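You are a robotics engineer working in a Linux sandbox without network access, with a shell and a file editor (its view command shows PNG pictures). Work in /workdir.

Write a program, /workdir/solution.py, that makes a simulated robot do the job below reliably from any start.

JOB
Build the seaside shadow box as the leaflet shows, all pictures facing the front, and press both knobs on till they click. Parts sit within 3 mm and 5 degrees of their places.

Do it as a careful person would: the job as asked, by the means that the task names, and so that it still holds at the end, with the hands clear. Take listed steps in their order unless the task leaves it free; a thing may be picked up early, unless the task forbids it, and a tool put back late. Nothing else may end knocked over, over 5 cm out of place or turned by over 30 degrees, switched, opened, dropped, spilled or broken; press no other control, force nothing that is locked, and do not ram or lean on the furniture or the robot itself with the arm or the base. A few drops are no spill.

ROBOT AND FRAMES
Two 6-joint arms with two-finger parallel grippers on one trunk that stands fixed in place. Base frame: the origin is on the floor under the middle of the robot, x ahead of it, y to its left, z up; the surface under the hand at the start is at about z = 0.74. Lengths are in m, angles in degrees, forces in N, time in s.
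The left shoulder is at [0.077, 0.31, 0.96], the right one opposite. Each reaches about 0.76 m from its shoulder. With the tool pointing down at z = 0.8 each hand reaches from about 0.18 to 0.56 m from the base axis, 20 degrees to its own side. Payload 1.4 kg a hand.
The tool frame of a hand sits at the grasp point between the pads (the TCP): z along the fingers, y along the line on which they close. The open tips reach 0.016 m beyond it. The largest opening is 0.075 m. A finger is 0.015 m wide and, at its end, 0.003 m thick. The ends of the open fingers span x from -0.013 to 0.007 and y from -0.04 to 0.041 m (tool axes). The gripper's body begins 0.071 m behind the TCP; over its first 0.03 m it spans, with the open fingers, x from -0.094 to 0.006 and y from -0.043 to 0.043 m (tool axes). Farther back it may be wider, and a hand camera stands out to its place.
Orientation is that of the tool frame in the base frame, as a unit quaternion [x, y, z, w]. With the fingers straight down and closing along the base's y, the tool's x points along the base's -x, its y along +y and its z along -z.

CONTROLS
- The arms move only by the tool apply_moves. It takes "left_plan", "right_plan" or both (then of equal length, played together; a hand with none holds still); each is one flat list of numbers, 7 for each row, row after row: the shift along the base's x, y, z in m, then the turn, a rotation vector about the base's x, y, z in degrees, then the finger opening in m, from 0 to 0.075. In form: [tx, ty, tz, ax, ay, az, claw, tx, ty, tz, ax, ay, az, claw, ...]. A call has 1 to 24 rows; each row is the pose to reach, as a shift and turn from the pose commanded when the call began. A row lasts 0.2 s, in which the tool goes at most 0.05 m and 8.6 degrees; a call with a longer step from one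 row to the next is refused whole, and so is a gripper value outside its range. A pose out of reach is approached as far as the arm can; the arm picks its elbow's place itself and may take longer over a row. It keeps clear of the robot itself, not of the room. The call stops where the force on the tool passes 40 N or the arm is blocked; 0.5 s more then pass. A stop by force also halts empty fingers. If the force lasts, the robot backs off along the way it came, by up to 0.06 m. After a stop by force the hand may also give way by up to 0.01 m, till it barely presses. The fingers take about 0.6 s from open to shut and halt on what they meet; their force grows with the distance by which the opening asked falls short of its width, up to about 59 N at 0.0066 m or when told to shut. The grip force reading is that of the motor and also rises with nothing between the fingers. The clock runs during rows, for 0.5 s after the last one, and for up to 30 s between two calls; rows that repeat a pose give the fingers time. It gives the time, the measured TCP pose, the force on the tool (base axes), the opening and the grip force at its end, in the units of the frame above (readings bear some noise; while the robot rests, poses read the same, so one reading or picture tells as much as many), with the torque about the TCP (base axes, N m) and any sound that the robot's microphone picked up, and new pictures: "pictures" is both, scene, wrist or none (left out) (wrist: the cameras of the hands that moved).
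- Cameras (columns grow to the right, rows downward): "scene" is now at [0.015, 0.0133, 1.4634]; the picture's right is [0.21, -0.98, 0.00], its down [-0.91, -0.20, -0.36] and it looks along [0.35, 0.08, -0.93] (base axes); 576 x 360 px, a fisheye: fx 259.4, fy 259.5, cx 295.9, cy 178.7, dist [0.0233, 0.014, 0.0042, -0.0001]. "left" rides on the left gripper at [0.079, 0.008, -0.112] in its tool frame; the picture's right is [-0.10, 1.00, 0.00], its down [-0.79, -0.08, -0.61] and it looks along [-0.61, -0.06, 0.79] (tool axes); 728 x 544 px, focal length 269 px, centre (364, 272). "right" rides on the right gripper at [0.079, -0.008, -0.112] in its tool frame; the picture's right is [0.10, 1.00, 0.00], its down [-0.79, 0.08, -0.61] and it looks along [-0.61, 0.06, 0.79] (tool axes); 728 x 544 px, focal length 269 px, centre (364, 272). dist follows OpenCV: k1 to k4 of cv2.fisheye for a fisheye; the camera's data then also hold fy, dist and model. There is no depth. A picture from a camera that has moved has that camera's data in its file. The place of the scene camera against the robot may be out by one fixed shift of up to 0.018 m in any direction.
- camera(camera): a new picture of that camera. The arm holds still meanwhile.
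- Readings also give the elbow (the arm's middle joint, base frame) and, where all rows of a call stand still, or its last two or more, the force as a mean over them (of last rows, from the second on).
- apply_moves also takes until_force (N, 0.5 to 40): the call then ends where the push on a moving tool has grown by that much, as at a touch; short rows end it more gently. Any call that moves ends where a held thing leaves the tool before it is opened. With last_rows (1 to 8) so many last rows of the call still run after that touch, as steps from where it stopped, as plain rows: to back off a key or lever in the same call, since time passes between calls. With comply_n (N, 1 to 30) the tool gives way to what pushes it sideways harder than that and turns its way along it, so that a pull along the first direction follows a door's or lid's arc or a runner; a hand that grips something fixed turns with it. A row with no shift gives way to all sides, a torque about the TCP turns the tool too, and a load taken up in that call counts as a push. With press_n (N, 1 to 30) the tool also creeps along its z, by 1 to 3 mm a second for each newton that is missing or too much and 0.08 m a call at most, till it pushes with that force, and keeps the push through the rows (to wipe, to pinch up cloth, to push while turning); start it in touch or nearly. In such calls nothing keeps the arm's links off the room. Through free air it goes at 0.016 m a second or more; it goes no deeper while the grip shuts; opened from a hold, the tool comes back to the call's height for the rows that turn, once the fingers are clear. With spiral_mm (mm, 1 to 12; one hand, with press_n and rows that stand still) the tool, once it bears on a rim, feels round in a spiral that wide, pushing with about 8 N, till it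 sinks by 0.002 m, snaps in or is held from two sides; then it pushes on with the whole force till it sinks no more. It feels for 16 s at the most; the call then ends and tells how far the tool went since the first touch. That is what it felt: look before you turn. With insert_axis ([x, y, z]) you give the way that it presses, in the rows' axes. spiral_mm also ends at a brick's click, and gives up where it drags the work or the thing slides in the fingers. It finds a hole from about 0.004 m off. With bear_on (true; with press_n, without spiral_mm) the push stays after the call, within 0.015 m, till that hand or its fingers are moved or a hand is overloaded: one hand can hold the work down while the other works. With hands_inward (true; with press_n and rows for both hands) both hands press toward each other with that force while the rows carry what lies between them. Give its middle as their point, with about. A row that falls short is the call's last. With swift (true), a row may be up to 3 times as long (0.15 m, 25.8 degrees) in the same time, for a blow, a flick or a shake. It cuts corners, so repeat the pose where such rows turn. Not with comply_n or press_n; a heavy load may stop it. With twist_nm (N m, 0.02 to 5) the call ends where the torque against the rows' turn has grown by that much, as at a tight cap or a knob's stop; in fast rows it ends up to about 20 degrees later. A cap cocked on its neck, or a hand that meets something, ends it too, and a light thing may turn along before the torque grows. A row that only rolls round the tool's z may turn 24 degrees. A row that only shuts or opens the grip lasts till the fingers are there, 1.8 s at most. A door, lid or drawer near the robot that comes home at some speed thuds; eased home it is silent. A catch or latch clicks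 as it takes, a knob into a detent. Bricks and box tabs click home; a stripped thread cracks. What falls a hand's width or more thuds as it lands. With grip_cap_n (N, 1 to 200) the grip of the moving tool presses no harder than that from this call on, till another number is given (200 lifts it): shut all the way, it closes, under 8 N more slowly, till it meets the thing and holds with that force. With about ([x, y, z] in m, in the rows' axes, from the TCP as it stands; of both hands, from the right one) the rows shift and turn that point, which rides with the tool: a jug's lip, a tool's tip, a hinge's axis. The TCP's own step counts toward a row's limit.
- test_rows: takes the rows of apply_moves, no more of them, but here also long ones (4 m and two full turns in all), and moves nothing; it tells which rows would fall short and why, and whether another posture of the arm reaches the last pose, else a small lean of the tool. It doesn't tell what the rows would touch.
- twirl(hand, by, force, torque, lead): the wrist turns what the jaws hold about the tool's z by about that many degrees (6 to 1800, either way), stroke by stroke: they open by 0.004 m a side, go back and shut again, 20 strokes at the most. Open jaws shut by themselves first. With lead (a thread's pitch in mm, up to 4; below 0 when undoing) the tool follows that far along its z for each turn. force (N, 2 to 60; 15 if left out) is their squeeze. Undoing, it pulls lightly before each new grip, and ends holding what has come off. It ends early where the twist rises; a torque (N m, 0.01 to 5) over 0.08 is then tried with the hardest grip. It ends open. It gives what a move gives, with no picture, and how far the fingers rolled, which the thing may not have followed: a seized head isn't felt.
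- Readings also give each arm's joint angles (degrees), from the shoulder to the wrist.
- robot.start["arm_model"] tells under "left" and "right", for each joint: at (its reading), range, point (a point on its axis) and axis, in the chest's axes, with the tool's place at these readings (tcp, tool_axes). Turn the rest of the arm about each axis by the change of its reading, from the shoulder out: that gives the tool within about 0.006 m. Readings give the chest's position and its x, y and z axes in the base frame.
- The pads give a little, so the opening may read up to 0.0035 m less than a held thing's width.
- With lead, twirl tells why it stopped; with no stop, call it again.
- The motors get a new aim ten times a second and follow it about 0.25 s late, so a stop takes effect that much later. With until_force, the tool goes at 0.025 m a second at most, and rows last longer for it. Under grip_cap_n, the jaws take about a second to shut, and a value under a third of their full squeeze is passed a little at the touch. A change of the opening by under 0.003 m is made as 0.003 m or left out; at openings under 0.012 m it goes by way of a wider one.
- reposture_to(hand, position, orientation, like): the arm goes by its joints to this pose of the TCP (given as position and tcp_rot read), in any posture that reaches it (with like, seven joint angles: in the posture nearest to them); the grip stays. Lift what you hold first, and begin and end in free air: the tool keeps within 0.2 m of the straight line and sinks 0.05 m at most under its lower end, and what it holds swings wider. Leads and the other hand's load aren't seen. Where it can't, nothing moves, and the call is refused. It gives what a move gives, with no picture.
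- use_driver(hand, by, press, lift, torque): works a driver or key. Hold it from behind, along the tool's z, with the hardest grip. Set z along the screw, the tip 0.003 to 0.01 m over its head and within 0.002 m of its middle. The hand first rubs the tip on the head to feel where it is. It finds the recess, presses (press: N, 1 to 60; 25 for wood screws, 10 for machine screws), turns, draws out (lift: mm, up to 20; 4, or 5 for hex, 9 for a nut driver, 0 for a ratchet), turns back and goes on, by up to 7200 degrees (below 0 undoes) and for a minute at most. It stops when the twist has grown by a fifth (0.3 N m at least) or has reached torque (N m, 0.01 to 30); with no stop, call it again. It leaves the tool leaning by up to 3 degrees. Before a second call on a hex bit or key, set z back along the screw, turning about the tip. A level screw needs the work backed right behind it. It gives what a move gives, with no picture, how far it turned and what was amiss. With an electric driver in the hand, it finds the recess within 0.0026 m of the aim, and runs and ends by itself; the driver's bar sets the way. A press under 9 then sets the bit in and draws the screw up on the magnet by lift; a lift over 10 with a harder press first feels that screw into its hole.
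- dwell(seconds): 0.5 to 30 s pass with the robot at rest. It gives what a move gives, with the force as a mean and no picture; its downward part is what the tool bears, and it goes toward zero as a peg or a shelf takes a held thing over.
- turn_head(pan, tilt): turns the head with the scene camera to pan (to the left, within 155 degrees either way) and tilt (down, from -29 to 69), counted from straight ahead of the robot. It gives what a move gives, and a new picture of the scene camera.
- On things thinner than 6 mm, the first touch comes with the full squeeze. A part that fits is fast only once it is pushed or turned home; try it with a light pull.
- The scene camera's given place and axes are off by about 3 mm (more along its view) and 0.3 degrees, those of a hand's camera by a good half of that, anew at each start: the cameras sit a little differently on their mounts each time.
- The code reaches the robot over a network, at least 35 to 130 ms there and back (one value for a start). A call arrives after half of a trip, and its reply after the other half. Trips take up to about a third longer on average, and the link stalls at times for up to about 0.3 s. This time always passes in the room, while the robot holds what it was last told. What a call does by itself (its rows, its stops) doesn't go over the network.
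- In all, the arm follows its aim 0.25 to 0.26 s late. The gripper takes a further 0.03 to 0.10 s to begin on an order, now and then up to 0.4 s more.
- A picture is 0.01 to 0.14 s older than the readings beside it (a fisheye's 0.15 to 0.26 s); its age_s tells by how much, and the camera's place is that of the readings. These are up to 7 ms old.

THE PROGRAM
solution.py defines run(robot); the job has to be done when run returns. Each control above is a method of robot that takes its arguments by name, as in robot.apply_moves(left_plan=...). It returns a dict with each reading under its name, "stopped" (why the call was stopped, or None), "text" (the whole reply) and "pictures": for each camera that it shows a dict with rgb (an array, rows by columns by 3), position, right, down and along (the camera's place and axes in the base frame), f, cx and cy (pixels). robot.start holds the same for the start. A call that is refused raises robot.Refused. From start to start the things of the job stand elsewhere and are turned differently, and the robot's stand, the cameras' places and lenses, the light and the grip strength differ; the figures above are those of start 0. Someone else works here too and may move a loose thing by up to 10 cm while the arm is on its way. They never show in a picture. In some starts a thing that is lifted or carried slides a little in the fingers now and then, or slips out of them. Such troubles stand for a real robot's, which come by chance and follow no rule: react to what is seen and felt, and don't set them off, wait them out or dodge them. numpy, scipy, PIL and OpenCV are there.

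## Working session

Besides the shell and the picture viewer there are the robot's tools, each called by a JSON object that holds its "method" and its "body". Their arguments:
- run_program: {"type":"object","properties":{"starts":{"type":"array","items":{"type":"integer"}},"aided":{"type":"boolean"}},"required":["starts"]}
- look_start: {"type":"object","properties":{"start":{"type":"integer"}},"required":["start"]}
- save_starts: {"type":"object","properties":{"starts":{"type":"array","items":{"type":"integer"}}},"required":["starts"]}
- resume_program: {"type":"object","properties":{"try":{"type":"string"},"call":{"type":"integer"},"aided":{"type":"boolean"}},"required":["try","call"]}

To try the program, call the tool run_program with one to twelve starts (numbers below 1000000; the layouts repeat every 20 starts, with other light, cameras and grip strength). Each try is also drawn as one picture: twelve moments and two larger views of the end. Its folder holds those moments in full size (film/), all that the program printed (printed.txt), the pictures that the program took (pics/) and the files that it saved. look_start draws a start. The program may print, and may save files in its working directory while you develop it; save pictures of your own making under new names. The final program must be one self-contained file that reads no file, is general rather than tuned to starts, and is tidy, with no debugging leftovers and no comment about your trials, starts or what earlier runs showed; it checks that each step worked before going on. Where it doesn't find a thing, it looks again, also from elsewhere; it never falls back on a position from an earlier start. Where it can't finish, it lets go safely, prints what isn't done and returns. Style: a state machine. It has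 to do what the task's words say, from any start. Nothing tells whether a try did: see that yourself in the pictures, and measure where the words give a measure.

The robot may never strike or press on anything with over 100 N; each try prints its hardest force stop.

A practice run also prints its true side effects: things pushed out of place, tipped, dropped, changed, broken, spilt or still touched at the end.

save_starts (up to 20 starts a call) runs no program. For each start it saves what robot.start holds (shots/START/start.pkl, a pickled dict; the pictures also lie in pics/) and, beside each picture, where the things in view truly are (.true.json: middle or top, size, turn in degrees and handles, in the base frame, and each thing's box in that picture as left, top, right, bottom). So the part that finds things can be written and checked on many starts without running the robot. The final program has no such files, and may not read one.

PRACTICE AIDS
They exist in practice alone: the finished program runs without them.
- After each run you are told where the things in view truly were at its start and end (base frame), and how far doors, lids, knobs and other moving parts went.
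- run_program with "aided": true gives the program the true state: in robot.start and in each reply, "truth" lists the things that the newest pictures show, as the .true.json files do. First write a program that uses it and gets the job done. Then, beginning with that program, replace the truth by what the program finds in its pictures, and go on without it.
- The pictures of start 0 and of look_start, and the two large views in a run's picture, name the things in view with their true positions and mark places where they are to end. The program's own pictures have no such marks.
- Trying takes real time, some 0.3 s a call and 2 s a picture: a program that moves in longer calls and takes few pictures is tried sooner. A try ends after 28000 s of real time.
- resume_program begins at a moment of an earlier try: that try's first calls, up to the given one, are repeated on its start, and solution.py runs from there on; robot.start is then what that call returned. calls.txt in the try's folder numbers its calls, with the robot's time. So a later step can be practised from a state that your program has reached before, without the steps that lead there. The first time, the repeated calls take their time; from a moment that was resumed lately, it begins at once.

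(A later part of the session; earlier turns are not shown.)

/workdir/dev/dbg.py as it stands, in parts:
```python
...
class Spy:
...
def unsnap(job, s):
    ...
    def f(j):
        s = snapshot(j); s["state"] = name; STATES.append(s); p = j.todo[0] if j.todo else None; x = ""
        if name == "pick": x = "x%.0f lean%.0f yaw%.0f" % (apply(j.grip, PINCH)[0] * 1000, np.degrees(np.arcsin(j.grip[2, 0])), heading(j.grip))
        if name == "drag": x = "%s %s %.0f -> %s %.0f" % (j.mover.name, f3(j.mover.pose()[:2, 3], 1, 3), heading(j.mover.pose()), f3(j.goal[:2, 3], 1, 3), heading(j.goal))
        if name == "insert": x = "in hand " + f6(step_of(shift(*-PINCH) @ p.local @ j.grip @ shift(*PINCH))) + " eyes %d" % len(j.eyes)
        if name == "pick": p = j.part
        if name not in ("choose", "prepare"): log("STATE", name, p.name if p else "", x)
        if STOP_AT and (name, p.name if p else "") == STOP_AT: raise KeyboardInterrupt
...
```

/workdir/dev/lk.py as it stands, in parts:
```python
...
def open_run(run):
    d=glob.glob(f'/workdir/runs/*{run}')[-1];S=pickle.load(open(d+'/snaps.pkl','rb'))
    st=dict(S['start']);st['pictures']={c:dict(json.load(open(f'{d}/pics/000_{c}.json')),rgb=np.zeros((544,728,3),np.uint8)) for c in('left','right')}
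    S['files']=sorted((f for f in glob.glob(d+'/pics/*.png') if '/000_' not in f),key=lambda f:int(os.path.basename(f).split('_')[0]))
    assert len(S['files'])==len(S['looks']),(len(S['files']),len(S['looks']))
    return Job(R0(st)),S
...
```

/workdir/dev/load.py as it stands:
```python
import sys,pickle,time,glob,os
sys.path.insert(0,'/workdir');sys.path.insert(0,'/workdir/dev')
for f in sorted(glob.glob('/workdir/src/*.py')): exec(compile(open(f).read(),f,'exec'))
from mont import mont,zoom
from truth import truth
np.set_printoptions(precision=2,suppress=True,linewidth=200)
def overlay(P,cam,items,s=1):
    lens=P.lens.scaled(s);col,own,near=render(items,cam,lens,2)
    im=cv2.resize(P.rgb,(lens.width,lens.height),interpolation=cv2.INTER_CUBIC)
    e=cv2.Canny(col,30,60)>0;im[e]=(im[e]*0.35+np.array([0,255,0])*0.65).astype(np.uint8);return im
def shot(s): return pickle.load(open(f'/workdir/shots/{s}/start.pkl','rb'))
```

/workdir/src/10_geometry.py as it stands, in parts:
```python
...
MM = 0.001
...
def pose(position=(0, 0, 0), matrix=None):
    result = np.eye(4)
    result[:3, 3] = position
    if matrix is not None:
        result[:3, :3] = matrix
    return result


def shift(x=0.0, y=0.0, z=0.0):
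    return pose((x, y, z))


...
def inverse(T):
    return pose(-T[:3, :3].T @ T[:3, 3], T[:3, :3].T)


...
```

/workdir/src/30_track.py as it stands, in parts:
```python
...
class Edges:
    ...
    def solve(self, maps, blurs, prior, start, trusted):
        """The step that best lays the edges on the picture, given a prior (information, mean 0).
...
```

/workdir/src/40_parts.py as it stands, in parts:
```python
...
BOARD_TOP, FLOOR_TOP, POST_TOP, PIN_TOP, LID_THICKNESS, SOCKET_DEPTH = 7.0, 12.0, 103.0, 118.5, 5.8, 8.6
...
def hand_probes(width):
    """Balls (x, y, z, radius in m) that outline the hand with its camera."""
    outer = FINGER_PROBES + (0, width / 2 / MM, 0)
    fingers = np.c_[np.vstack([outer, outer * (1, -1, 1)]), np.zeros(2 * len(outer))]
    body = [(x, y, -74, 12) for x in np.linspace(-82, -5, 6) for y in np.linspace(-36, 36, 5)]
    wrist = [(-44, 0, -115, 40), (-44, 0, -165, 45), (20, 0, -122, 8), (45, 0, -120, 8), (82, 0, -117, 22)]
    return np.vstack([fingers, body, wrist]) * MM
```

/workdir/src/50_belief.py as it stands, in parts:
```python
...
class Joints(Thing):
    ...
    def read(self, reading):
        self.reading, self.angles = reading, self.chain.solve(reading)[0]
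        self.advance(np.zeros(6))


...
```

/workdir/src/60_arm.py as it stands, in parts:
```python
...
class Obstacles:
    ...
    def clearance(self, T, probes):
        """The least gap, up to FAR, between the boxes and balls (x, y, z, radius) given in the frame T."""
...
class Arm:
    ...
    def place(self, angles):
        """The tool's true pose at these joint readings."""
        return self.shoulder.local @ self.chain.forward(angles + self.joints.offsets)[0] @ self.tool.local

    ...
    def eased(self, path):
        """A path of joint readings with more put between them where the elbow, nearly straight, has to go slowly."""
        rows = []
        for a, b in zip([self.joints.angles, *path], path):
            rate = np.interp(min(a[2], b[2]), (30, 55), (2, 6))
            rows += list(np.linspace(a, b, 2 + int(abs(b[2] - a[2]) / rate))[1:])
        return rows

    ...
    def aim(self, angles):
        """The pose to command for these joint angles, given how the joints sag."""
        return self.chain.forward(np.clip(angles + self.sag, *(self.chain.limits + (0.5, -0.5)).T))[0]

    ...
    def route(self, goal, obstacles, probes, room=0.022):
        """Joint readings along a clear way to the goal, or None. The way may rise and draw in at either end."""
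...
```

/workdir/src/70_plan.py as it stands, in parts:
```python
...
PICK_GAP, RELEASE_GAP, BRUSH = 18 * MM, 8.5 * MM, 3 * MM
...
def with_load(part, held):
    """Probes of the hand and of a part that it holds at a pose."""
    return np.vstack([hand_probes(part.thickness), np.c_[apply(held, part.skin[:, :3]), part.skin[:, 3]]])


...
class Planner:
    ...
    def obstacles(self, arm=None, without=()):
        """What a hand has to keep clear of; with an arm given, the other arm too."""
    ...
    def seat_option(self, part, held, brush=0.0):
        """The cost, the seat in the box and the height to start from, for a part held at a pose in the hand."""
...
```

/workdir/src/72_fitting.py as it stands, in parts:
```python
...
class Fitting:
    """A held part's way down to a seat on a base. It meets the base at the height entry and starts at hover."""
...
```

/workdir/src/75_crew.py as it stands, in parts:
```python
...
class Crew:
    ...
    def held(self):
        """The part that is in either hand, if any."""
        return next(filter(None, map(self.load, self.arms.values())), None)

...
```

```bash
cd /workdir && cat > /tmp/t.py <<'EOF'
exec(open('/workdir/dev/lk.py').read().split("if __name__")[0])
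job,S=open_run('021_start9')
s=[s for s in S['states'] if s['call']==577][0];unsnap(job,s)
part=job.todo[0];arm=job.arms['right'];pl=job.plan
print(inverse(part.board.pose())@part.pose()*1000)
ob=pl.obstacles(without=[part]);hand=hand_probes(part.thickness+PICK_GAP)
for grip,aw in part.grips:
    print([('%.0f/%.0f'%(ob.clearance(part.pose()@t@grip,hand)*1000,arm.solve([part.pose()@t@grip,shift(z=.03)@part.pose()@t@grip])[1].min())) for t in part.turns])
job,S=open_run('021_start6')
s=[s for s in S['states'] if s['call']==328][-1];unsnap(job,s);print(s['state'])
arm=job.arms['left'];part=job.held()
_,seat,hover=job.plan.seat_option(part,part.local,BRUSH);f=Fitting(arm,part,job.kit.box,seat,part.entry,hover)
heights = np.arange(hover, (PIN_TOP + 14) * MM - seat[2, 3], 0.005)
f.hover = max([z for z in heights if arm.solve(f.aim(z))[1] > 4], default=hover)
ob=job.plan.obstacles(arm,[part]);pr=with_load(part,part.local)
path=arm.route(shift(z=.004)@f.aim(f.hover),ob,pr)
for i,q in enumerate(arm.eased(path)[:26]): print(i+1,q.round(0),arm.place(q)[:3,3].round(3)*1000,'%.0f'%(ob.clearance(arm.place(q),pr)*1000),arm.chain.solve(arm.aim(q))[1].round(1))
print([ (d['start'].round(0),d['end'].round(0)) for d in S['drives'] if d['side']=='left' and abs(d['goal'][0]+57)<2][-2:])
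EOF
python3 /tmp/t.py; sed -n 325,333p runs/021_start6/calls.txt | cut -c1-400
```

```text
[[ -42.44 -999.1    -0.39   14.21]
 [ 999.1   -42.44   -2.68   98.78]
 [   2.66   -0.51 1000.      7.32]
 [   0.      0.      0.   1000.  ]]
['-2/22', '-5/27', '-5/32', '-4/27', '-5/-4', '-3/-36', '5/-55', '-5/-22', '-5/10', '-3/36', '-5/31', '-5/25']
['-3/-25', '-4/-13', '-5/15', '-4/33', '-4/1', '-3/-34', '3/-54', '-4/-18', '-4/16', '-3/31', '-5/5', '-5/-19']
['1/55', '-4/52', '-4/44', '-4/21', '-5/-10', '-3/-40', '3/-55', '-3/-26', '-5/4', '-3/34', '-4/47', '-3/53']
carry
1 [ 18.  62.  36.  66.  63. -65.] [574. 107. 862.] 22 4.7
2 [ 18.  62.  35.  67.  63. -65.] [574. 107. 867.] 27 3.6
3 [ 18.  63.  33.  68.  63. -65.] [574. 107. 871.] 31 2.7
4 [ 18.  63.  32.  70.  63. -65.] [574. 107. 874.] 32 1.9
5 [ 18.  63.  30.  71.  63. -65.] [574. 107. 877.] 32 1.2
6 [ 18.  64.  29.  72.  63. -65.] [574. 107. 880.] 32 0.4
7 [ 18.  64.  27.  73.  63. -65.] [574. 107. 883.] 32 -0.3
8 [ 18.  65.  26.  74.  63. -65.] [574. 107. 885.] 32 -0.9
9 [ 18.  66.  24.  75.  63. -65.] [574. 107. 887.] 32 -1.5
10 [ 18.  66.  24.  75.  63. -65.] [574. 107. 887.] 32 -1.5
11 [ 20.  63.  25.  75.  63. -64.] [564.  92. 898.] 40 -1.0
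12 [ 22.  61.  27.  75.  64. -62.] [554.  77. 909.] 40 -0.4
13 [ 24.  59.  28.  74.  64. -60.] [543.  63. 920.] 40 0.2
14 [ 26.  57.  30.  74.  65. -58.] [532.  50. 930.] 40 0.8
15 [ 28.  55.  31.  74.  65. -56.] [520.  37. 940.] 40 1.6
16 [ 30.  53.  33.  74.  66. -54.] [507.  24. 950.] 36 2.4
17 [ 32.  51.  34.  74.  67. -52.] [494.  12. 960.] 28 3.2
18 [ 34.  49.  36.  73.  67. -50.] [480.   1. 970.] 29 4.2
19 [ 36.  47.  37.  73.  68. -48.] [465.  -9. 980.] 39 5.1
20 [ 38.  45.  39.  73.  68. -46.] [451. -19. 989.] 40 6.2
21 [ 40.  43.  40.  73.  69. -44.] [435. -27. 999.] 40 7.3
22 [ 41.  41.  41.  73.  70. -42.] [ 420.  -35. 1008.] 40 8.4
23 [ 43.  39.  43.  72.  70. -41.] [ 404.  -43. 1016.] 40 9.7
24 [ 45.  37.  44.  72.  71. -39.] [ 388.  -49. 1025.] 40 10.9
25 [ 47.  35.  46.  72.  71. -37.] [ 372.  -55. 1033.] 40 12.3
26 [ 49.  33.  47.  72.  72. -35.] [ 355.  -60. 1041.] 40 13.6
[(array([ 37.,  43.,  75.,  25.,  55., -41.]), array([-57.,  -5., 104.,  75.,  91.,  -0.])), (array([ 54.,   8., 111.,  34.,  86., -89.]), array([-57.,  -4., 104.,  75.,  91.,  -1.]))]
325 593.6 s apply_moves
326 594.6 s apply_moves
327 596.2 s apply_moves
328 598.6 s apply_moves
329 602.0 s apply_moves
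330 603.5 s apply_moves
331 604.9 s apply_moves
332 610.0 s apply_moves
333 615.0 s apply_moves
```

```bash
cd /workdir && python3 dev/fin.py 021_start6 021_start9 021_start15 2>&1 | grep -v "^{" ; grep -hE "STATE (review|straighten)|  lean " runs/021_start{6,9,15}/log.txt | cut -c1-130 | awk '!/lean/ || !/t0\/0/'; grep -c wait runs/021_start{6,9,15}/log.txt
```

```text
== 021_start6
surf              [ 0.6 -1.   1.5  0. ] mean [ 0.4 -0.5  1.5  0. ] max tilt 0.0
beach huts        [ 0.3 -0.6  1.5  0. ] mean [ 0.1 -0.   1.5  0. ] max tilt 0.0
boat              [ 0.3 -0.3  1.   0. ] mean [-0.3 -0.3  1.   0. ] max tilt 0.0
wave              [-0. -1.  1.  0.] mean [ 0.2 -0.6  1.   0. ] max tilt 0.0
pier              [-0.3 -0.5  1.5  0. ] mean [-0.1 -0.2  1.5  0.1] max tilt 3.0
lighthouse        [-0.4 -0.2  1.5  0. ] mean [-0.3 -0.3  1.5  0. ] max tilt 0.0
big wheel         [-0.6  0.1  1.5  0. ] mean [-0.6  0.2  1.5  0.1] max tilt 3.0
left side panel   [ 0.4 -0.4  1.   0. ] mean [ 0.4 -0.2  1.   0. ] max tilt 0.0
right side panel  [ 0.6 -0.6  1.   0. ] mean [ 0.2 -0.4  1.   0. ] max tilt 0.0
sky               [ 0.  -0.4  1.   0. ] mean [ 0.  -0.2  1.   0. ] max tilt 0.0
pane              [-0.  -0.6  1.   0. ] mean [-0.  -0.3  1.   0. ] max tilt 0.0
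top frame         [-0.   0.   1.3  0. ] mean [-0.   0.5  1.3  0. ] max tilt 0.0
front knob        [ 0.5 -0.9  1.7  0. ] mean [ 0.4 -0.   1.7  0. ] max tilt 0.0
== 021_start9
surf              [-0.1 -0.1  1.5  0. ] mean [0.3 0.4 1.5 0. ] max tilt 0.0
beach huts        [0.2 0.1 1.5 0. ] mean [0.2 0.1 1.5 0. ] max tilt 0.0
boat              [-0.2 -0.   1.   0. ] mean [0.2 0.2 1.1 0.4] max tilt 3.0
wave              [-0.7 -0.3  1.   0. ] mean [-0.3  0.1  1.   0. ] max tilt 0.0
pier              [-0.1 -0.4  1.5  0. ] mean [-0.1 -0.4  1.5  0. ] max tilt 0.0
lighthouse        [-0.3 -0.4  1.5  0. ] mean [-0.3 -0.2  1.5  0. ] max tilt 0.0
big wheel         [-0.4 -0.1  1.5  0. ] mean [-0.4 -0.1  1.5  0. ] max tilt 0.0
left side panel   [ 0.4 -0.   1.   0. ] mean [ 0.4 -0.   1.   0. ] max tilt 0.0
right side panel  [ 0.4 -0.7  1.   0. ] mean [-0.  -0.3  1.   0. ] max tilt 0.0
sky               [-0.3 -0.5  1.   0. ] mean [-0.3 -0.5  1.   0. ] max tilt 0.0
pane              [ 0.3 -0.9  1.   0. ] mean [ 0.3 -0.9  1.   0. ] max tilt 0.0
top frame         [-0.7 -0.7  1.3  0. ] mean [-0.7 -0.7  1.3  0. ] max tilt 0.0
== 021_start15
surf              [ 0.4 -0.7  1.5  0. ] mean [ 0.4 -0.2  1.5  0. ] max tilt 0.0
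beach huts        [-0.1 -0.4  1.5  0. ] mean [ 0.2 -0.1  1.5  0. ] max tilt 0.0
boat              [-0.2 -0.4  1.   0. ] mean [-0.1 -0.4  1.   0. ] max tilt 0.0
wave              [-0.5 -0.1  1.   0. ] mean [ 0.2 -0.5  1.   0. ] max tilt 0.0
pier              [-0.5 -0.8  1.5  0. ] mean [-0.1 -0.4  1.5  0. ] max tilt 0.0
lighthouse        [-0.5  0.7  1.5  0. ] mean [ 0.2 -0.1  1.5  0. ] max tilt 0.0
big wheel         [0.1 0.  1.5 0. ] mean [ 0.2 -0.2  1.5  0.2] max tilt 5.0
left side panel   [ 0.  -1.4  1.   0. ] mean [ 0.  -1.4  1.   0. ] max tilt 0.0
right side panel  [-0.   1.4  1.   0. ] mean [0.  1.2 1.  0. ] max tilt 0.0
sky               [-1.1 -0.5  1.   0. ] mean [-1.1 -0.5  1.   0. ] max tilt 0.0
pane              [ 0.3 -0.   1.   0. ] mean [ 0.3 -0.   1.   0. ] max tilt 0.0
top frame         [-0.   0.   1.3  0. ] mean [-0.   0.   1.3  0. ] max tilt 0.0
front knob        [ 0.5 -0.9  1.7  0. ] mean [ 0.5 -0.9  1.7  0. ] max tilt 0.0
 219  380 STATE straighten lighthouse 
 294  498 STATE straighten left side panel 
 310  515 STATE review left side panel 
 313  521     lean surf (0.0 0.0 -0.0)(1.0 0.0 -0.0) err(-0 3 -1) y-0.3 t1/0
 492  808 STATE review top frame 
 499  831     lean beach huts (-0.0 -0.0 0.0)(-0.5 0.0 0.0) err(-0 2 -1) y-0.7 t1/0
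 499  832     lean big wheel (0.0 -0.1 0.0)(-0.7 -0.0 0.1) err(1 2 -1) y0.3 t1/0
 229  440 STATE straighten pier 
 352  634 STATE review left side panel 
 357  645     lean wave (-0.0 -0.0 -0.0)(-0.6 0.0 -0.0) err(5 -2 0) y0.3 t1/0
 534 1012 STATE review top frame 
 539 1026     lean wave (-0.1 -0.0 0.0)(-0.6 -0.0 0.0) err(5 -2 0) y0.1 t1/0
 287  515 STATE straighten left side panel 
 299  531 STATE straighten left side panel 
 313  550 STATE review left side panel 
 495  851 STATE review top frame 
 500  866     lean lighthouse (-0.0 -0.0 0.0)(-0.4 -0.0 -0.0) err(4 2 -1) y0.3 t1/0
runs/021_start6/log.txt:2
runs/021_start9/log.txt:2
runs/021_start15/log.txt:2
```

```bash
cd /workdir && awk '/STATE insert surf/,/STATE release surf/' runs/021_start9/log.txt | cut -c1-170; awk '/STATE insert big/,/STATE pick left/' runs/021_start9/log.txt | cut -c1-170
```

```text
  60  121 STATE insert surf in hand (1.0 -0.0 -0.4)(0.4 -0.6 -0.0) eyes 2
  61  123   settle 1 (-3.7 3.7 -2.8)(0.2 1.9 0.1) -> (-1.9 -0.9 3.1)(-0.4 -0.2 -0.1)
  62  126   glide (0.2 1.8 -2.1)(0.1 -0.2 0.1) w3.4 F(-0.5 0.3 1.2) T(-0.02 0.06 0.02)
  63  128   settle 1 (0.3 1.9 -3.0)(0.1 -0.2 0.1) -> (-0.4 1.5 -2.2)(0.1 -0.2 0.0)
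  64  129   look#14R box  500:0.95:0.95 d0.4 (-0.0 -0.0 0.1)(-0.0 0.0 -0.0) err(5 -3 -1) y0.5 t0/0 
  64  129     spot surf 282:0.74 d1.4 (-1.2 0.9 -0.5)(-0.2 -0.0 -0.0) err(5 -2 -1) y0.4 t0/0 => (-1.6 2.5 15.2)(-0.1 -0.3 -0.0)
  65  130   look#15L box  500:0.89:0.93 d1.9 (-0.7 0.3 0.4)(0.1 -0.2 0.1) err(5 -3 -1) y0.5 t0/0 BAD:top frame 60:0.08
  65  130     spot surf 210:0.99 d0.7 (-0.1 -0.2 0.1)(-0.6 -0.1 0.2) err(5 -2 -2) y0.6 t1/0 => (-1.8 2.9 14.6)(-0.7 -0.3 0.1)
  71  135   settle 6 (-1.8 2.9 -2.0)(-0.7 -0.3 -0.1) -> (-1.0 0.0 -1.1)(-1.2 0.1 -0.1)
  72  136    down (-0.9 1.9 8.9)(-0.8 -0.1 0.3) F(-0.5 0.6 3.1) T(0.08 -0.10 0.02)
  73  140    push (2, 0.6) (-0.6 1.3 9.0)(0.6 -0.2 0.1) F(-1.2 1.8 3.6) T(-0.02 -0.01 0.01)
  74  145    push (2, 1.3) (0.4 1.4 8.9)(0.2 -0.1 0.2) F(0.4 0.7 4.1) T(0.02 -0.03 0.02)
  75  150    push (3, 2.0) (-0.6 1.5 8.7)(0.2 -0.2 0.2) F(0.6 -0.7 6.4) T(0.09 -0.01 -0.01)
  77  157    push (4, 2.4) (0.1 1.4 8.3)(0.6 -0.2 0.2) F(1.2 -1.5 6.8) T(0.03 -0.02 0.01)
  78  158    relax (-0.8 2.1 9.6)(0.8 -0.1 0.2) F(0.7 -1.3 2.5) T(-0.01 0.02 -0.02)
  78  158   lowered (0, 0) h9.6
  79  159   look#16R box  500:0.93:0.93 d1.6 (-0.4 0.0 0.0)(-0.0 -0.0 -0.0) err(5 -2 -1) y0.4 t0/0 
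  79  159     spot surf 249:0.76 d1.2 (-1.2 0.5 -0.1)(0.0 0.2 -0.0) err(5 -2 -1) y-0.3 t1/2 => (-1.5 2.6 9.4)(0.8 0.1 0.2)
  80  160   look#17L box  500:0.89:0.91 d1.7 (0.5 0.9 0.6)(0.1 -0.1 -0.1) err(5 -3 -1) y0.5 t0/0 BAD:top frame 26:0.00
  80  160     spot surf 209:0.99 d0.8 (0.1 -0.1 -0.1)(-0.3 -0.1 0.2) err(6 -2 -2) y-0.1 t1/2 => (-2.3 2.6 8.5)(0.6 -0.0 0.5)
  81  161   glide (-0.5 -2.3 3.0)(-0.6 0.0 -0.1) w3.4 F(-1.0 0.1 -1.6) T(-0.03 0.00 0.00)
  82  162   settle 1 (-2.7 0.0 2.0)(-0.0 0.0 -0.5) -> (0.3 -1.6 1.2)(-0.4 0.2 0.1)
  83  163   look#18R box  500:0.95:0.95 d0.4 (-0.1 -0.1 0.0)(-0.0 0.0 -0.0) err(5 -3 -1) y0.5 t0/0 
  83  163     spot surf 269:0.69 d0.6 (-0.7 0.2 -0.1)(-0.1 0.1 0.0) err(4 -2 -1) y0.3 t1/1 => (-0.4 -1.4 12.3)(-0.5 0.2 -0.1)
  84  164   look#19L box  500:0.71:0.87 d1.0 (0.5 0.3 0.3)(0.0 -0.0 -0.1) err(5 -3 -1) y0.5 t0/0 BAD:top frame 26:0.04
  84  164     spot surf 208:0.90 d0.5 (0.0 -0.0 -0.1)(-0.0 0.0 0.0) err(5 -2 -2) y0.5 t0/1 => (-1.0 -0.8 11.6)(-0.4 0.2 0.1)
  90  170   settle 6 (-1.0 -0.8 1.0)(-0.4 0.2 -0.1) -> (-0.5 -2.0 2.1)(-0.3 -0.1 0.0)
  91  171    down (0.7 -1.9 6.5)(-0.4 -0.3 -0.0) F(-0.8 1.4 1.1) T(0.02 0.00 0.01)
  92  175    push (2, 0.6) (0.0 -2.3 0.8)(-0.0 -0.1 0.3) F(-0.6 1.2 0.3) T(-0.02 -0.03 -0.03)
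  93  178    down (0.4 -1.0 -0.6)(0.1 0.0 0.0) F(-0.5 1.6 3.9) T(0.03 0.00 0.02)
  94  179    relax (0.5 -1.0 -0.1)(0.2 -0.1 0.0) F(1.5 -0.4 0.9) T(0.01 -0.04 -0.02)
  94  179   lowered (0, 0) h-0.1
  95  180   look#20R box  500:0.93:0.95 d1.6 (-0.1 -0.1 0.0)(-0.0 0.0 -0.0) err(5 -2 -1) y0.4 t0/0 
  95  180     spot surf 144:0.87 d1.1 (-0.5 0.4 -0.1)(0.2 0.1 -0.1) err(5 -1 -2) y0.4 t0/1 => (0.2 -0.5 -0.3)(0.4 -0.0 -0.1)
  96  181   look#21L box  500:0.90:0.91 d1.7 (0.1 0.4 0.2)(0.0 -0.0 0.0) err(5 -3 -1) y0.4 t0/0 
  96  181     spot surf 206:0.94 d0.8 (0.1 -0.1 -0.1)(-0.1 -0.0 0.1) err(5 -2 -2) y0.5 t0/1 => (-0.2 0.1 -0.9)(0.1 0.0 0.1)
  96  181 STATE release surf 
 329  601 STATE insert big wheel in hand (0.3 -0.0 0.5)(0.3 0.4 -0.0) eyes 2
 329  601   settle 0 (-1.0 0.3 -3.7)(-0.1 0.5 -0.3) -> (-1.0 0.3 -3.7)(-0.1 0.5 -0.3)
 330  603   glide (-0.6 -0.3 -0.7)(0.0 0.2 -0.0) w3.1 F(0.0 1.0 0.3) T(0.02 0.00 0.02)
 330  603   settle 0 (-0.9 -0.3 -1.7)(0.0 0.2 -0.0) -> (-0.9 -0.3 -1.7)(0.0 0.2 -0.0)
 331  604   look#89R box  500:0.92:0.92 d0.2 (0.0 -0.0 -0.0)(-0.0 -0.0 -0.0) err(5 -2 0) y0.4 t0/0 BAD:wave 46:0.33
 331  604     spot big wheel 267:0.81 d1.2 (0.1 0.5 -0.7)(-0.1 -0.0 -0.0) err(5 -2 -1) y0.3 t0/1 => (-0.8 0.2 14.5)(-0.1 0.2 -0.0)
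 332  606   look#90L box  500:0.84:0.86 d1.5 (0.0 0.7 -0.1)(0.0 -0.2 0.1) err(5 -2 0) y0.4 t0/0 
 332  606     spot big wheel 150:0.95 d0.6 (-0.2 -0.2 0.0)(-0.1 0.1 0.0) err(5 -3 -1) y0.3 t0/1 => (-1.2 0.6 14.4)(-0.2 0.4 -0.0)
 335  608   settle 3 (-1.2 0.6 -1.8)(-0.2 0.4 0.0) -> (-0.1 -0.1 1.2)(-0.3 0.1 0.4)
 336  609    down (0.3 1.0 7.5)(-0.3 0.1 -0.4) F(0.9 -1.4 1.4) T(0.02 0.03 0.02)
 337  614    push (2, 0.6) (-0.1 -1.1 -0.2)(-0.5 -0.1 0.1) F(-0.8 0.7 1.1) T(-0.02 -0.01 0.01)
 338  615    relax (0.3 -0.3 3.0)(-0.4 -0.2 0.1) F(-4.6 2.9 0.0) T(-0.01 -0.01 0.00)
 338  615   lowered (0, 0) h3.0
 339  616   look#91R box  500:0.93:0.91 d1.7 (0.2 -0.0 0.0)(-0.0 -0.0 -0.0) err(5 -2 0) y0.3 t0/0 BAD:wave 43:0.27
 339  616     spot big wheel 236:0.79 d1.3 (0.0 0.7 -0.4)(0.3 -0.1 -0.0) err(4 -2 -1) y0.5 t0/1 => (0.1 0.4 2.6)(-0.1 -0.4 0.1)
 340  618   look#92L box  500:0.87:0.85 d1.5 (-0.0 0.2 -0.2)(0.0 -0.1 -0.0) err(5 -2 0) y0.4 t0/0 
 340  618     spot big wheel 153:0.95 d0.7 (-0.4 -0.4 -0.0)(-0.3 0.3 0.0) err(5 -2 -1) y0.5 t0/1 => (-0.5 0.6 2.4)(-0.4 -0.1 0.1)
 341  619    down (-0.2 -0.1 -0.8)(-0.6 -0.3 -0.3) F(-2.0 1.0 3.5) T(0.08 -0.02 0.06)
 342  620    relax (0.3 -0.4 2.9)(-0.7 -0.3 -0.3) F(-3.5 3.2 -0.6) T(-0.04 0.02 0.02)
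 342  620   lowered (0, 0) h2.9
 343  621   look#93R box  500:0.91:0.91 d1.7 (0.1 -0.1 0.0)(-0.0 -0.0 -0.0) err(5 -2 0) y0.3 t0/0 BAD:wave 43:0.26
 343  621     spot big wheel 236:0.80 d1.1 (0.1 0.4 -0.3)(0.2 -0.2 -0.0) err(4 -2 -1) y0.1 t1/1 => (0.3 0.1 2.6)(-0.5 -0.5 -0.2)
 344  623   look#94L box  500:0.87:0.86 d1.1 (-0.0 0.5 -0.1)(0.0 -0.0 0.0) err(5 -2 0) y0.4 t0/0 
 344  623     spot big wheel 149:0.95 d0.7 (-0.3 -0.4 0.0)(-0.4 0.3 -0.0) err(5 -2 -1) y0.1 t1/1 => (-0.4 0.6 2.2)(-0.7 -0.3 -0.2)
 345  624    down (0.3 -0.6 -1.0)(-1.2 -0.3 -0.4) F(-3.6 3.4 1.0) T(0.00 0.00 0.02)
 346  626    relax (-0.1 -0.8 1.1)(-1.3 -0.3 -0.4) F(-1.7 2.5 -0.4) T(-0.04 -0.03 -0.02)
 346  626   lowered (0, 1.2) h1.1
 347  627   look#95R box  500:0.94:0.91 d1.7 (0.1 -0.2 0.0)(-0.0 -0.0 -0.0) err(5 -2 0) y0.3 t0/0 BAD:wave 43:0.26
 347  627     spot big wheel 220:0.74 d1.1 (-0.4 0.1 -0.1)(-0.0 0.2 -0.0) err(5 -2 -2) y-0.1 t1/1 => (-0.6 -0.6 1.0)(-1.3 -0.1 -0.4)
 348  628   look#96L box  500:0.86:0.85 d1.1 (0.0 -0.1 -0.0)(-0.0 -0.0 0.0) err(5 -2 0) y0.4 t0/0 
 348  628     spot big wheel 153:0.96 d0.7 (-0.1 -0.2 -0.0)(-0.1 0.1 0.1) err(6 -2 -2) y0.2 t1/1 => (-0.8 0.3 0.7)(-1.3 -0.0 -0.2)
 348  628 STATE release big wheel 
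 348  628   settle 0 (0.0 0.0 0.0)(-1.3 -0.0 0.2) -> (0.0 0.0 0.0)(-1.3 -0.0 0.2)
 349  630   jaws 28.1 (0.6 1.9 0.7)(-0.1 0.0 0.1) F(-1.4 0.9 -0.4) T(0.02 0.00 0.00)
 350  632   glide (-1.0 1.5 -1.8)(0.4 -0.0 -0.1) w28.1 F(-3.3 3.3 -0.3) T(0.00 0.00 -0.03)
 350  632 STATE inspect big wheel 
 351  632   look#97R box  500:0.93:0.92 d1.7 (-0.0 0.0 -0.0)(-0.0 -0.0 -0.0) err(5 -2 0) y0.3 t0/0 BAD:wave 41:0.27
 351  633     spot big wheel 304:0.81 d2.2 (0.1 0.3 -0.0)(0.2 0.4 -0.1) err(5 -3 -0) y0.2 t0/0 => (0.1 0.3 0.3)(0.2 0.4 -0.1)
 352  634   look#98L box  500:0.83:0.90 d1.7 (-0.0 -0.3 -0.1)(-0.1 -0.1 0.0) err(5 -2 0) y0.4 t0/0 
 352  634     spot big wheel 160:0.92 d0.8 (-0.0 -0.0 -0.1)(0.0 -0.0 -0.0) err(5 -3 -0) y0.2 t0/0 => (0.1 0.3 0.2)(0.3 0.3 -0.1)
 352  634 STATE review left side panel 
 354  638   reach right (0.186 -0.480 0.990) (1.2 -0.1 -0.8)(-0.2 -0.4 -0.2) q (-58 -4 105 76 89 -5) off (-0.2 -0.2 0.2 2.7 0.7 1.7) w33.8
 356  643   reach left (0.377 -0.016 0.917) (0.1 -0.1 0.9)(-0.2 -0.2 0.1) q (54 38 70 70 97 -91) off (-0.4 -0.0 0.4 1.1 -1.4 0.2) w28.1
 357  644   look#99L box  500:0.80:0.91 d2.9 (-1.7 -0.2 1.3)(0.2 0.2 -0.1) err(5 -2 0) y0.3 t0/0 
 357  644     lean surf (0.1 0.0 -0.0)(0.2 0.0 -0.0) err(5 -2 -0) y0.3 t0/0
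 357  644     lean beach huts (0.0 0.0 -0.0)(-0.0 0.0 0.0) err(5 -2 -0) y0.4 t0/0
 357  644     lean boat (0.0 -0.0 0.0)(-0.1 0.0 -0.1) err(5 -2 0) y0.2 t0/0
 357  645     lean wave (-0.0 -0.0 -0.0)(-0.6 0.0 -0.0) err(5 -2 0) y0.3 t1/0
 357  645     lean pier (-0.1 -0.0 -0.0)(0.0 -0.0 -0.0) err(5 -3 -0) y0.3 t0/0
 357  645     lean lighthouse (0.0 -0.0 0.0)(0.4 0.0 -0.0) err(5 -3 -1) y0.3 t0/0
 357  645     lean big wheel (-0.0 0.0 -0.0)(0.2 -0.0 -0.1) err(5 -3 -1) y0.3 t0/0
 357  645 STATE pick left side panel x0 lean-15 yaw180
```

```bash
cd /workdir && wc -l src/*.py && cat src/00_head.py src/60_arm.py
```

```text
     9 src/00_head.py
    90 src/10_geometry.py
    68 src/15_chain.py
   167 src/20_render.py
   204 src/30_track.py
   267 src/40_parts.py
   137 src/50_belief.py
   200 src/55_view.py
   278 src/60_arm.py
   172 src/65_kit.py
   326 src/70_plan.py
    74 src/72_fitting.py
   238 src/75_crew.py
   361 src/80_job.py
  2591 total
"""Builds the seaside shadow box with two soft arms, guided by the hand cameras."""
import contextlib
import itertools
import operator

import cv2
import numpy as np
from scipy.spatial.transform import Rotation

# ---------------------------------------------------------------------------
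# Moving an arm
# ---------------------------------------------------------------------------
class Trouble(Exception):
    """A step did not work out."""


class Obstacles:
    """The bounding boxes of some (mesh, pose) items."""
    FAR = 0.04

    def __init__(self, items):
        solids = [(inverse(T @ middle), half) for mesh, T in items for middle, half in mesh.solids]
        self.frames = np.array([frame for frame, _ in solids]).reshape(-1, 4, 4)
        self.halves = np.array([half for _, half in solids]).reshape(-1, 3)

    def distances(self, points, chosen=slice(None)):
        frames = self.frames[chosen]
        beyond = np.abs(points @ frames[:, :3, :3].transpose(0, 2, 1) + frames[:, None, :3, 3]) - self.halves[chosen, None]
        return np.linalg.norm(np.maximum(beyond, 0), axis=2) + np.minimum(beyond.max(2), 0)

    def clearance(self, T, probes):
        """The least gap, up to FAR, between the boxes and balls (x, y, z, radius) given in the frame T."""
        points = apply(T, probes[:, :3])
        low, high = points.min(0), points.max(0)
        frames = self.frames
        middles = -(frames[:, None, :3, 3] @ frames[:, :3, :3])[:, 0]
        extents = (self.halves[:, None] @ np.abs(frames[:, :3, :3]))[:, 0] + self.FAR + probes[:, 3].max()
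        near = ((middles + extents > low) & (middles - extents < high)).all(1)
        return min((self.distances(points, near) - probes[:, 3]).min(initial=self.FAR), self.FAR)


class Arm:
    """One arm. All poses that it is given are true ones, as the belief has them."""
    OFFSETS = np.radians([0.5, 0.6, 0.6, 3, 2.5, 3.5])
    SLACK = sigmas(1.2, 0.35)
    FRICTION = np.array([0.13, 0.5, 0.2, 0.15, 0.24, 0.18])
    SCATTER, LEAST_STEP = np.radians([0.1, 0.14, 0.18, 0.16, 0.12, 0.13]), 0.06
    STIFFNESS = np.radians([80, 80, 80, 11, 10, 10])

    def __init__(self, robot, belief, side):
        self.robot, self.belief, self.side, self.chain = robot, belief, side, Chain(robot.start, side)
        self.outward = 1 if side == "left" else -1
        self.berth = shift(0.186, 0.48 * self.outward, 0.99) @ turn("z", 55 * self.outward) @ DOWN
        self.shoulder = belief.add(Thing("shoulder", None, None, np.eye(4)), sigmas(25, 0.05))
        self.joints = belief.add(Joints(self.chain, self.shoulder), self.OFFSETS)
        self.tool = belief.add(Thing("hand", None, self.joints, np.eye(4)), self.SLACK)
        # Whatever the joints' offsets, the position reads about right on the table ahead of the shoulder.
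        self.joints.read(shift(0.38, 0.31 * self.outward, 0.8) @ DOWN)
        belief.tell(belief.slopes(self.joints)[:3], np.zeros(3), np.full(3, 2.5 * MM))
        self.clicks = 0
        self.note(robot.start)
        self.mount = inverse(self.joints.reading) @ camera_pose(robot.start["pictures"][side])
        self.lens = hand_picture(robot.start["pictures"][side]).lens
        self.camera = belief.add(Thing("camera", None, self.tool, self.mount), sigmas(1.5, 0.2))
        self.command, self.opening = self.joints.reading, self.width
        self.friction, self.sag = self.FRICTION, np.zeros(6)

    def pose(self):
        return self.tool.pose()

    def items(self):
        return hand_items(self.pose(), self.width)

    def fingers(self):
        return Mesh().add(FINGER, shift(y=self.width / 2)).add(FINGER, MIRROR @ shift(y=self.width / 2))

    def links(self):
        """The forearm and the wrist, as rough bars."""
        bars, places = [], apply(self.shoulder.local, self.joints.places)
        for a, b in zip(places[1:5], places[2:6]):
            length = np.linalg.norm(b - a)
            axis = np.cross((0, 0, 1), b - a)
            lean = rotation(axis / (np.linalg.norm(axis) + 1e-9) * np.arccos((b - a)[2] / length))
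            bars.append((Mesh().block((-42, 42), (-42, 42), (-30, length / MM + 30), CHARCOAL), pose(a, lean)))
        return bars

    def balls(self, angles):
        """Balls (x, y, z, radius) that outline the arm from the elbow on, at these joint readings."""
        places = apply(self.shoulder.local, self.chain.forward(angles + self.joints.offsets)[1])
        spine, hand = np.vstack([np.linspace(places[2], places[3], 7), places[4:]]), hand_probes(self.opening)[::3]
        return np.vstack([np.c_[spine, np.full(len(spine), 0.05)], np.c_[apply(self.place(angles), hand[:, :3]), hand[:, 3]]])

    def holds(self, thickness):
        return self.opening == 0 and thickness - 3.6 * MM < self.width < thickness + 1.5 * MM

    def note(self, reply):
        """Takes in the readings of a reply. What was known of the arm's give fades as it moves."""
        side = self.side
        reading = pose(reply[side + "_position"], Rotation.from_quat(reply[side + "_tcp_rot"]).as_matrix())
        distance, angle = gap(reading, self.joints.reading)
        travel = distance / 0.25 + angle / 60
        share = np.exp(-travel)
        self.tool.local = nudge(share * step_of(self.tool.local))
        self.belief.fade(self.tool, share, self.SLACK)
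        self.belief.loosen(self.joints, self.OFFSETS * 0.03 * np.sqrt(travel))
        self.joints.read(reading)
        self.width = reply[side + "_width"]
        self.clicks += any(sound in reply["text"] for sound in ("snap", "click"))

    def solve(self, poses):
        """Joint readings at which the tool truly has these poses, and the degrees to spare."""
        return self.chain.solve(inverse(self.shoulder.local) @ poses @ inverse(self.tool.local), self.joints.offsets)

    def place(self, angles):
        """The tool's true pose at these joint readings."""
        return self.shoulder.local @ self.chain.forward(angles + self.joints.offsets)[0] @ self.tool.local

    def send(self, commands, opening=None, rest=1, pace=0.03, **options):
        """Plays commanded poses, with rows put between them as needed, and holds the last one for some rows."""
        self.opening = self.opening if opening is None else opening
        rows = []
        for a, b in zip([self.command, *commands], commands):
            count = max(1, int(np.ceil(max(np.divide(gap(a, b), (pace, 6))))))
            rows += [blend(a, b, (k + 1) / count) for k in range(count)]
        rows += [rows[-1] if rows else self.command] * rest
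        for first in range(0, len(rows), 22):
            chunk, origin = rows[first:first + 22], self.command
            plan = [[*(T[:3, 3] - origin[:3, 3]), *np.degrees(rotation_vector(T[:3, :3] @ origin[:3, :3].T)), self.opening]
                    for T in chunk]
            reply = self.robot.apply_moves(**{self.side + "_plan": np.ravel(plan).tolist()}, **options)
            self.note(reply)
            self.command = chunk[-1]
            if reply["stopped"] or "out of reach" in reply["text"]:
                self.command = self.joints.reading
                raise Trouble(f"the {self.side} arm was stopped: {reply['stopped'] or 'out of reach'}")

    def eased(self, path):
        """A path of joint readings with more put between them where the elbow, nearly straight, has to go slowly."""
        rows = []
        for a, b in zip([self.joints.angles, *path], path):
            rate = np.interp(min(a[2], b[2]), (30, 55), (2, 6))
            rows += list(np.linspace(a, b, 2 + int(abs(b[2] - a[2]) / rate))[1:])
        return rows

    def drive(self, path, free=True, lead=0.0, **options):
        """Goes through joint readings, commanding each joint ahead by a lead and by what its friction holds back.

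        A joint that is to stay is commanded to the middle of its friction band. In free air, the
        error that remains tells how wide the bands are and where they lie.
        """
        reached, ways, commands = self.joints.angles, np.zeros(6), []
        for angles in self.eased(path):
            moving = np.abs(angles - reached) > self.LEAST_STEP
            ways = np.where(moving, np.sign(angles - reached), ways)
            reached = np.where(moving, angles, reached)
            commands.append(self.aim(reached + lead + ways * self.friction))
        self.send(commands, **options)
        if free:
            short = np.clip(reached - self.joints.angles, -1, 1)
            self.sag = np.clip(self.sag + 0.3 * short * ((ways != 0) | (np.abs(short) > 0.3)), -2.5, 2.5)
            self.friction = np.clip(self.friction + 0.1 * np.clip(short, -0.4, 0.4) * ways,
                                    0.5 * self.FRICTION, 2 * self.FRICTION)

    def aim(self, angles):
        """The pose to command for these joint angles, given how the joints sag."""
        return self.chain.forward(np.clip(angles + self.sag, *(self.chain.limits + (0.5, -0.5)).T))[0]

    def lead(self, points, forces):
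        """The degrees by which the soft joints are deflected when the hand exerts forces at points (base frame)."""
        here = self.pose()
        force, torque = np.sum(forces, 0), np.cross(np.subtract(points, here[:3, 3]), forces).sum(0)
        return self.joints.slopes.T @ np.r_[force @ here[:3, :3], torque @ here[:3, :3]] / self.STIFFNESS

    def glide(self, poses, pace=0.01, **options):
        """Goes straight from pose to pose."""
        path = []
        for a, b in zip([self.pose(), *poses], poses):
            count = max(1, int(np.ceil(max(np.divide(gap(a, b), (pace, 4))))))
            path += [blend(a, b, (k + 1) / count) for k in range(count)]
        self.drive(self.solve(path)[0], **options)

    def rise(self, height, **options):
        self.glide([shift(z=height) @ self.pose()], **options)

    def error(self, goal, point):
        """The step that would bring a point of the tool to the goal, and that point's step for a radian of each joint.

        Both are given in level axes: along the fingers' faces, across them, and up.
        """
        here, along = self.pose(), np.cross(goal[:3, 1], (0, 0, 1))
        along /= np.linalg.norm(along)
        axes = np.array([along, np.cross((0, 0, 1), along), (0, 0, 1)])
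        step = np.r_[axes @ (apply(goal, point) - apply(here, point)), axes @ rotation_vector(goal[:3, :3] @ here[:3, :3].T)]
        return step, adjoint(inverse(pose(apply(here, point), axes.T)) @ self.joints.pose()) @ self.joints.slopes

    def step_to(self, goal, point, tolerance, **options):
        """One small move toward the goal. As each joint that moves adds some scatter, only the useful ones do."""
        step, slopes = self.error(goal, point)
        step, slopes, best = step / tolerance, slopes / tolerance[:, None], (np.inf, None)
        for used in list(itertools.product((0, 1), repeat=6))[1:]:
            change = np.linalg.lstsq(slopes * used, step, rcond=None)[0]
            change *= np.degrees(np.abs(change)) > self.LEAST_STEP
            scatter = (slopes * self.SCATTER * (change != 0)) ** 2
            cost = ((step - slopes @ change) ** 2).sum() + 0.5 * scatter.sum() + 1e3 * (not change.any())
            best = min(best, (cost, np.degrees(change)), key=by_first)
        self.drive([self.joints.angles + best[1]], **options)

    def settle(self, goal, point, tolerance, tries=8, **options):
        """Corrects the arm until a point of the tool is within a tolerance of where it would be at the goal."""
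        for _ in range(tries):
            if (np.abs(self.error(goal, point)[0]) < tolerance).all():
                return
            self.step_to(goal, point, tolerance, **options)

    def push(self, goal, point, newtons, sway=0.0):
        """Presses a point of the tool straight down, by deflecting the joints from where they would be at a goal.

        With sway, a level force meanwhile winds outward to that many newtons, which works a caught part loose.
        """
        turns = np.linspace(0, 2, 15)[:15 * (sway > 0)]
        winding = sway * (0.4 + 0.3 * turns) * np.exp(2j * np.pi * turns)
        angles, commands = self.solve(goal)[0], []
        for level in (0, 0, *winding, 0):
            lead = self.lead([apply(self.pose(), point)], [(level.real, level.imag, -newtons)])
            commands.append(self.aim(angles + lead + np.clip(lead, -self.friction, self.friction)))
        self.send(commands, rest=2, pace=0.015 if sway else 0.008)

    def tow(self, track, held, sole):
        """Slides a gripped thing along a track. The joints lead by what the friction under its sole takes."""
        newtons = 3.5
        for first in range(0, len(track) - 1, 4):
            leg = track[first:first + 5]
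            feet, ways = apply(leg[0], sole), apply(leg[-1], sole) - apply(leg[0], sole)
            unit = self.lead(feet, ways / (np.linalg.norm(ways, axis=1)[:, None] + 0.3 * MM) / len(sole))
            goals = [shift(z=-2 * MM) @ T @ held for T in leg[1:]]
            self.glide(goals, pace=0.004, free=False, lead=newtons * unit)
            short, torques = self.solve(goals[-1])[0] - self.joints.angles, unit * self.STIFFNESS
            newtons = np.clip(newtons + 0.6 * short @ torques / (unit @ torques + 0.05), 1, 8)
        self.relax()

    def relax(self):
        """Stops pushing: the joints are commanded to where they are."""
        self.drive([self.joints.angles], free=False, pace=0.008)

    def wait(self):
        self.note(self.robot.dwell(seconds=1.0))

    def jaws(self, opening):
        self.send([], opening, rest=4)

    def exits(self, end, obstacles, probes, room):
        """Clear ways up and in from a pose, each as its cost, its joint readings and the gap at its far end."""
        inward = (self.chain.points[0] - end[:3, 3]) * (1, 1, 0)
        inward /= np.linalg.norm(inward)
        needed, found = min(obstacles.clearance(end, probes) - 1.5 * MM, room), []
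        for lift, pull in itertools.product((0, 0.03, 0.06, 0.1, 0.15), (0, 0.04, 0.09)):
            shares = np.linspace(0, 1, 2 + int((lift + pull) / 0.015))
            steps = np.outer(shares ** 2, inward * pull) + np.outer(shares, (0, 0, lift))
            path, spare = self.solve([shift(*step) @ end for step in steps])
            path = np.clip(path, *(self.chain.limits + (1, -1)).T)
            gaps = [obstacles.clearance(self.place(angles), probes) for angles in path]
            if min(gaps) >= needed:
                stretch = max(min(spare[0], 14) - spare.min(), 0)
                cost = lift + 1.3 * pull + 10 * max(room - gaps[-1], 0) + 0.012 * stretch
                found.append((cost, list(path), gaps[-1] - 1.5 * MM))
        return found

    def route(self, goal, obstacles, probes, room=0.022):
        """Joint readings along a clear way to the goal, or None. The way may rise and draw in at either end."""
        def crossing(a, b, gaps):
            ends = self.place(a), self.place(b)
            distance, angle = gap(*ends)
            path = np.linspace(a, b, 2 + int(max(distance / 0.02, angle / 5, np.abs(b - a).max() / 5)))
            for T in map(self.place, path):
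                needed = min(room, *(near + 0.1 * gap(T, end)[0] for near, end in zip(gaps, ends)))
                if obstacles.clearance(T, probes) < needed:
                    return None
            return list(path)

        pairs = itertools.product(*(self.exits(end, obstacles, probes, room) for end in (self.pose(), goal)))
        for (_, first, near), (_, last, far) in sorted(pairs, key=lambda pair: pair[0][0] + pair[1][0]):
            middle = crossing(first[-1], last[-1], (near, far))
            if middle:
                return first[1:] + middle + last[::-1]
        return None
```

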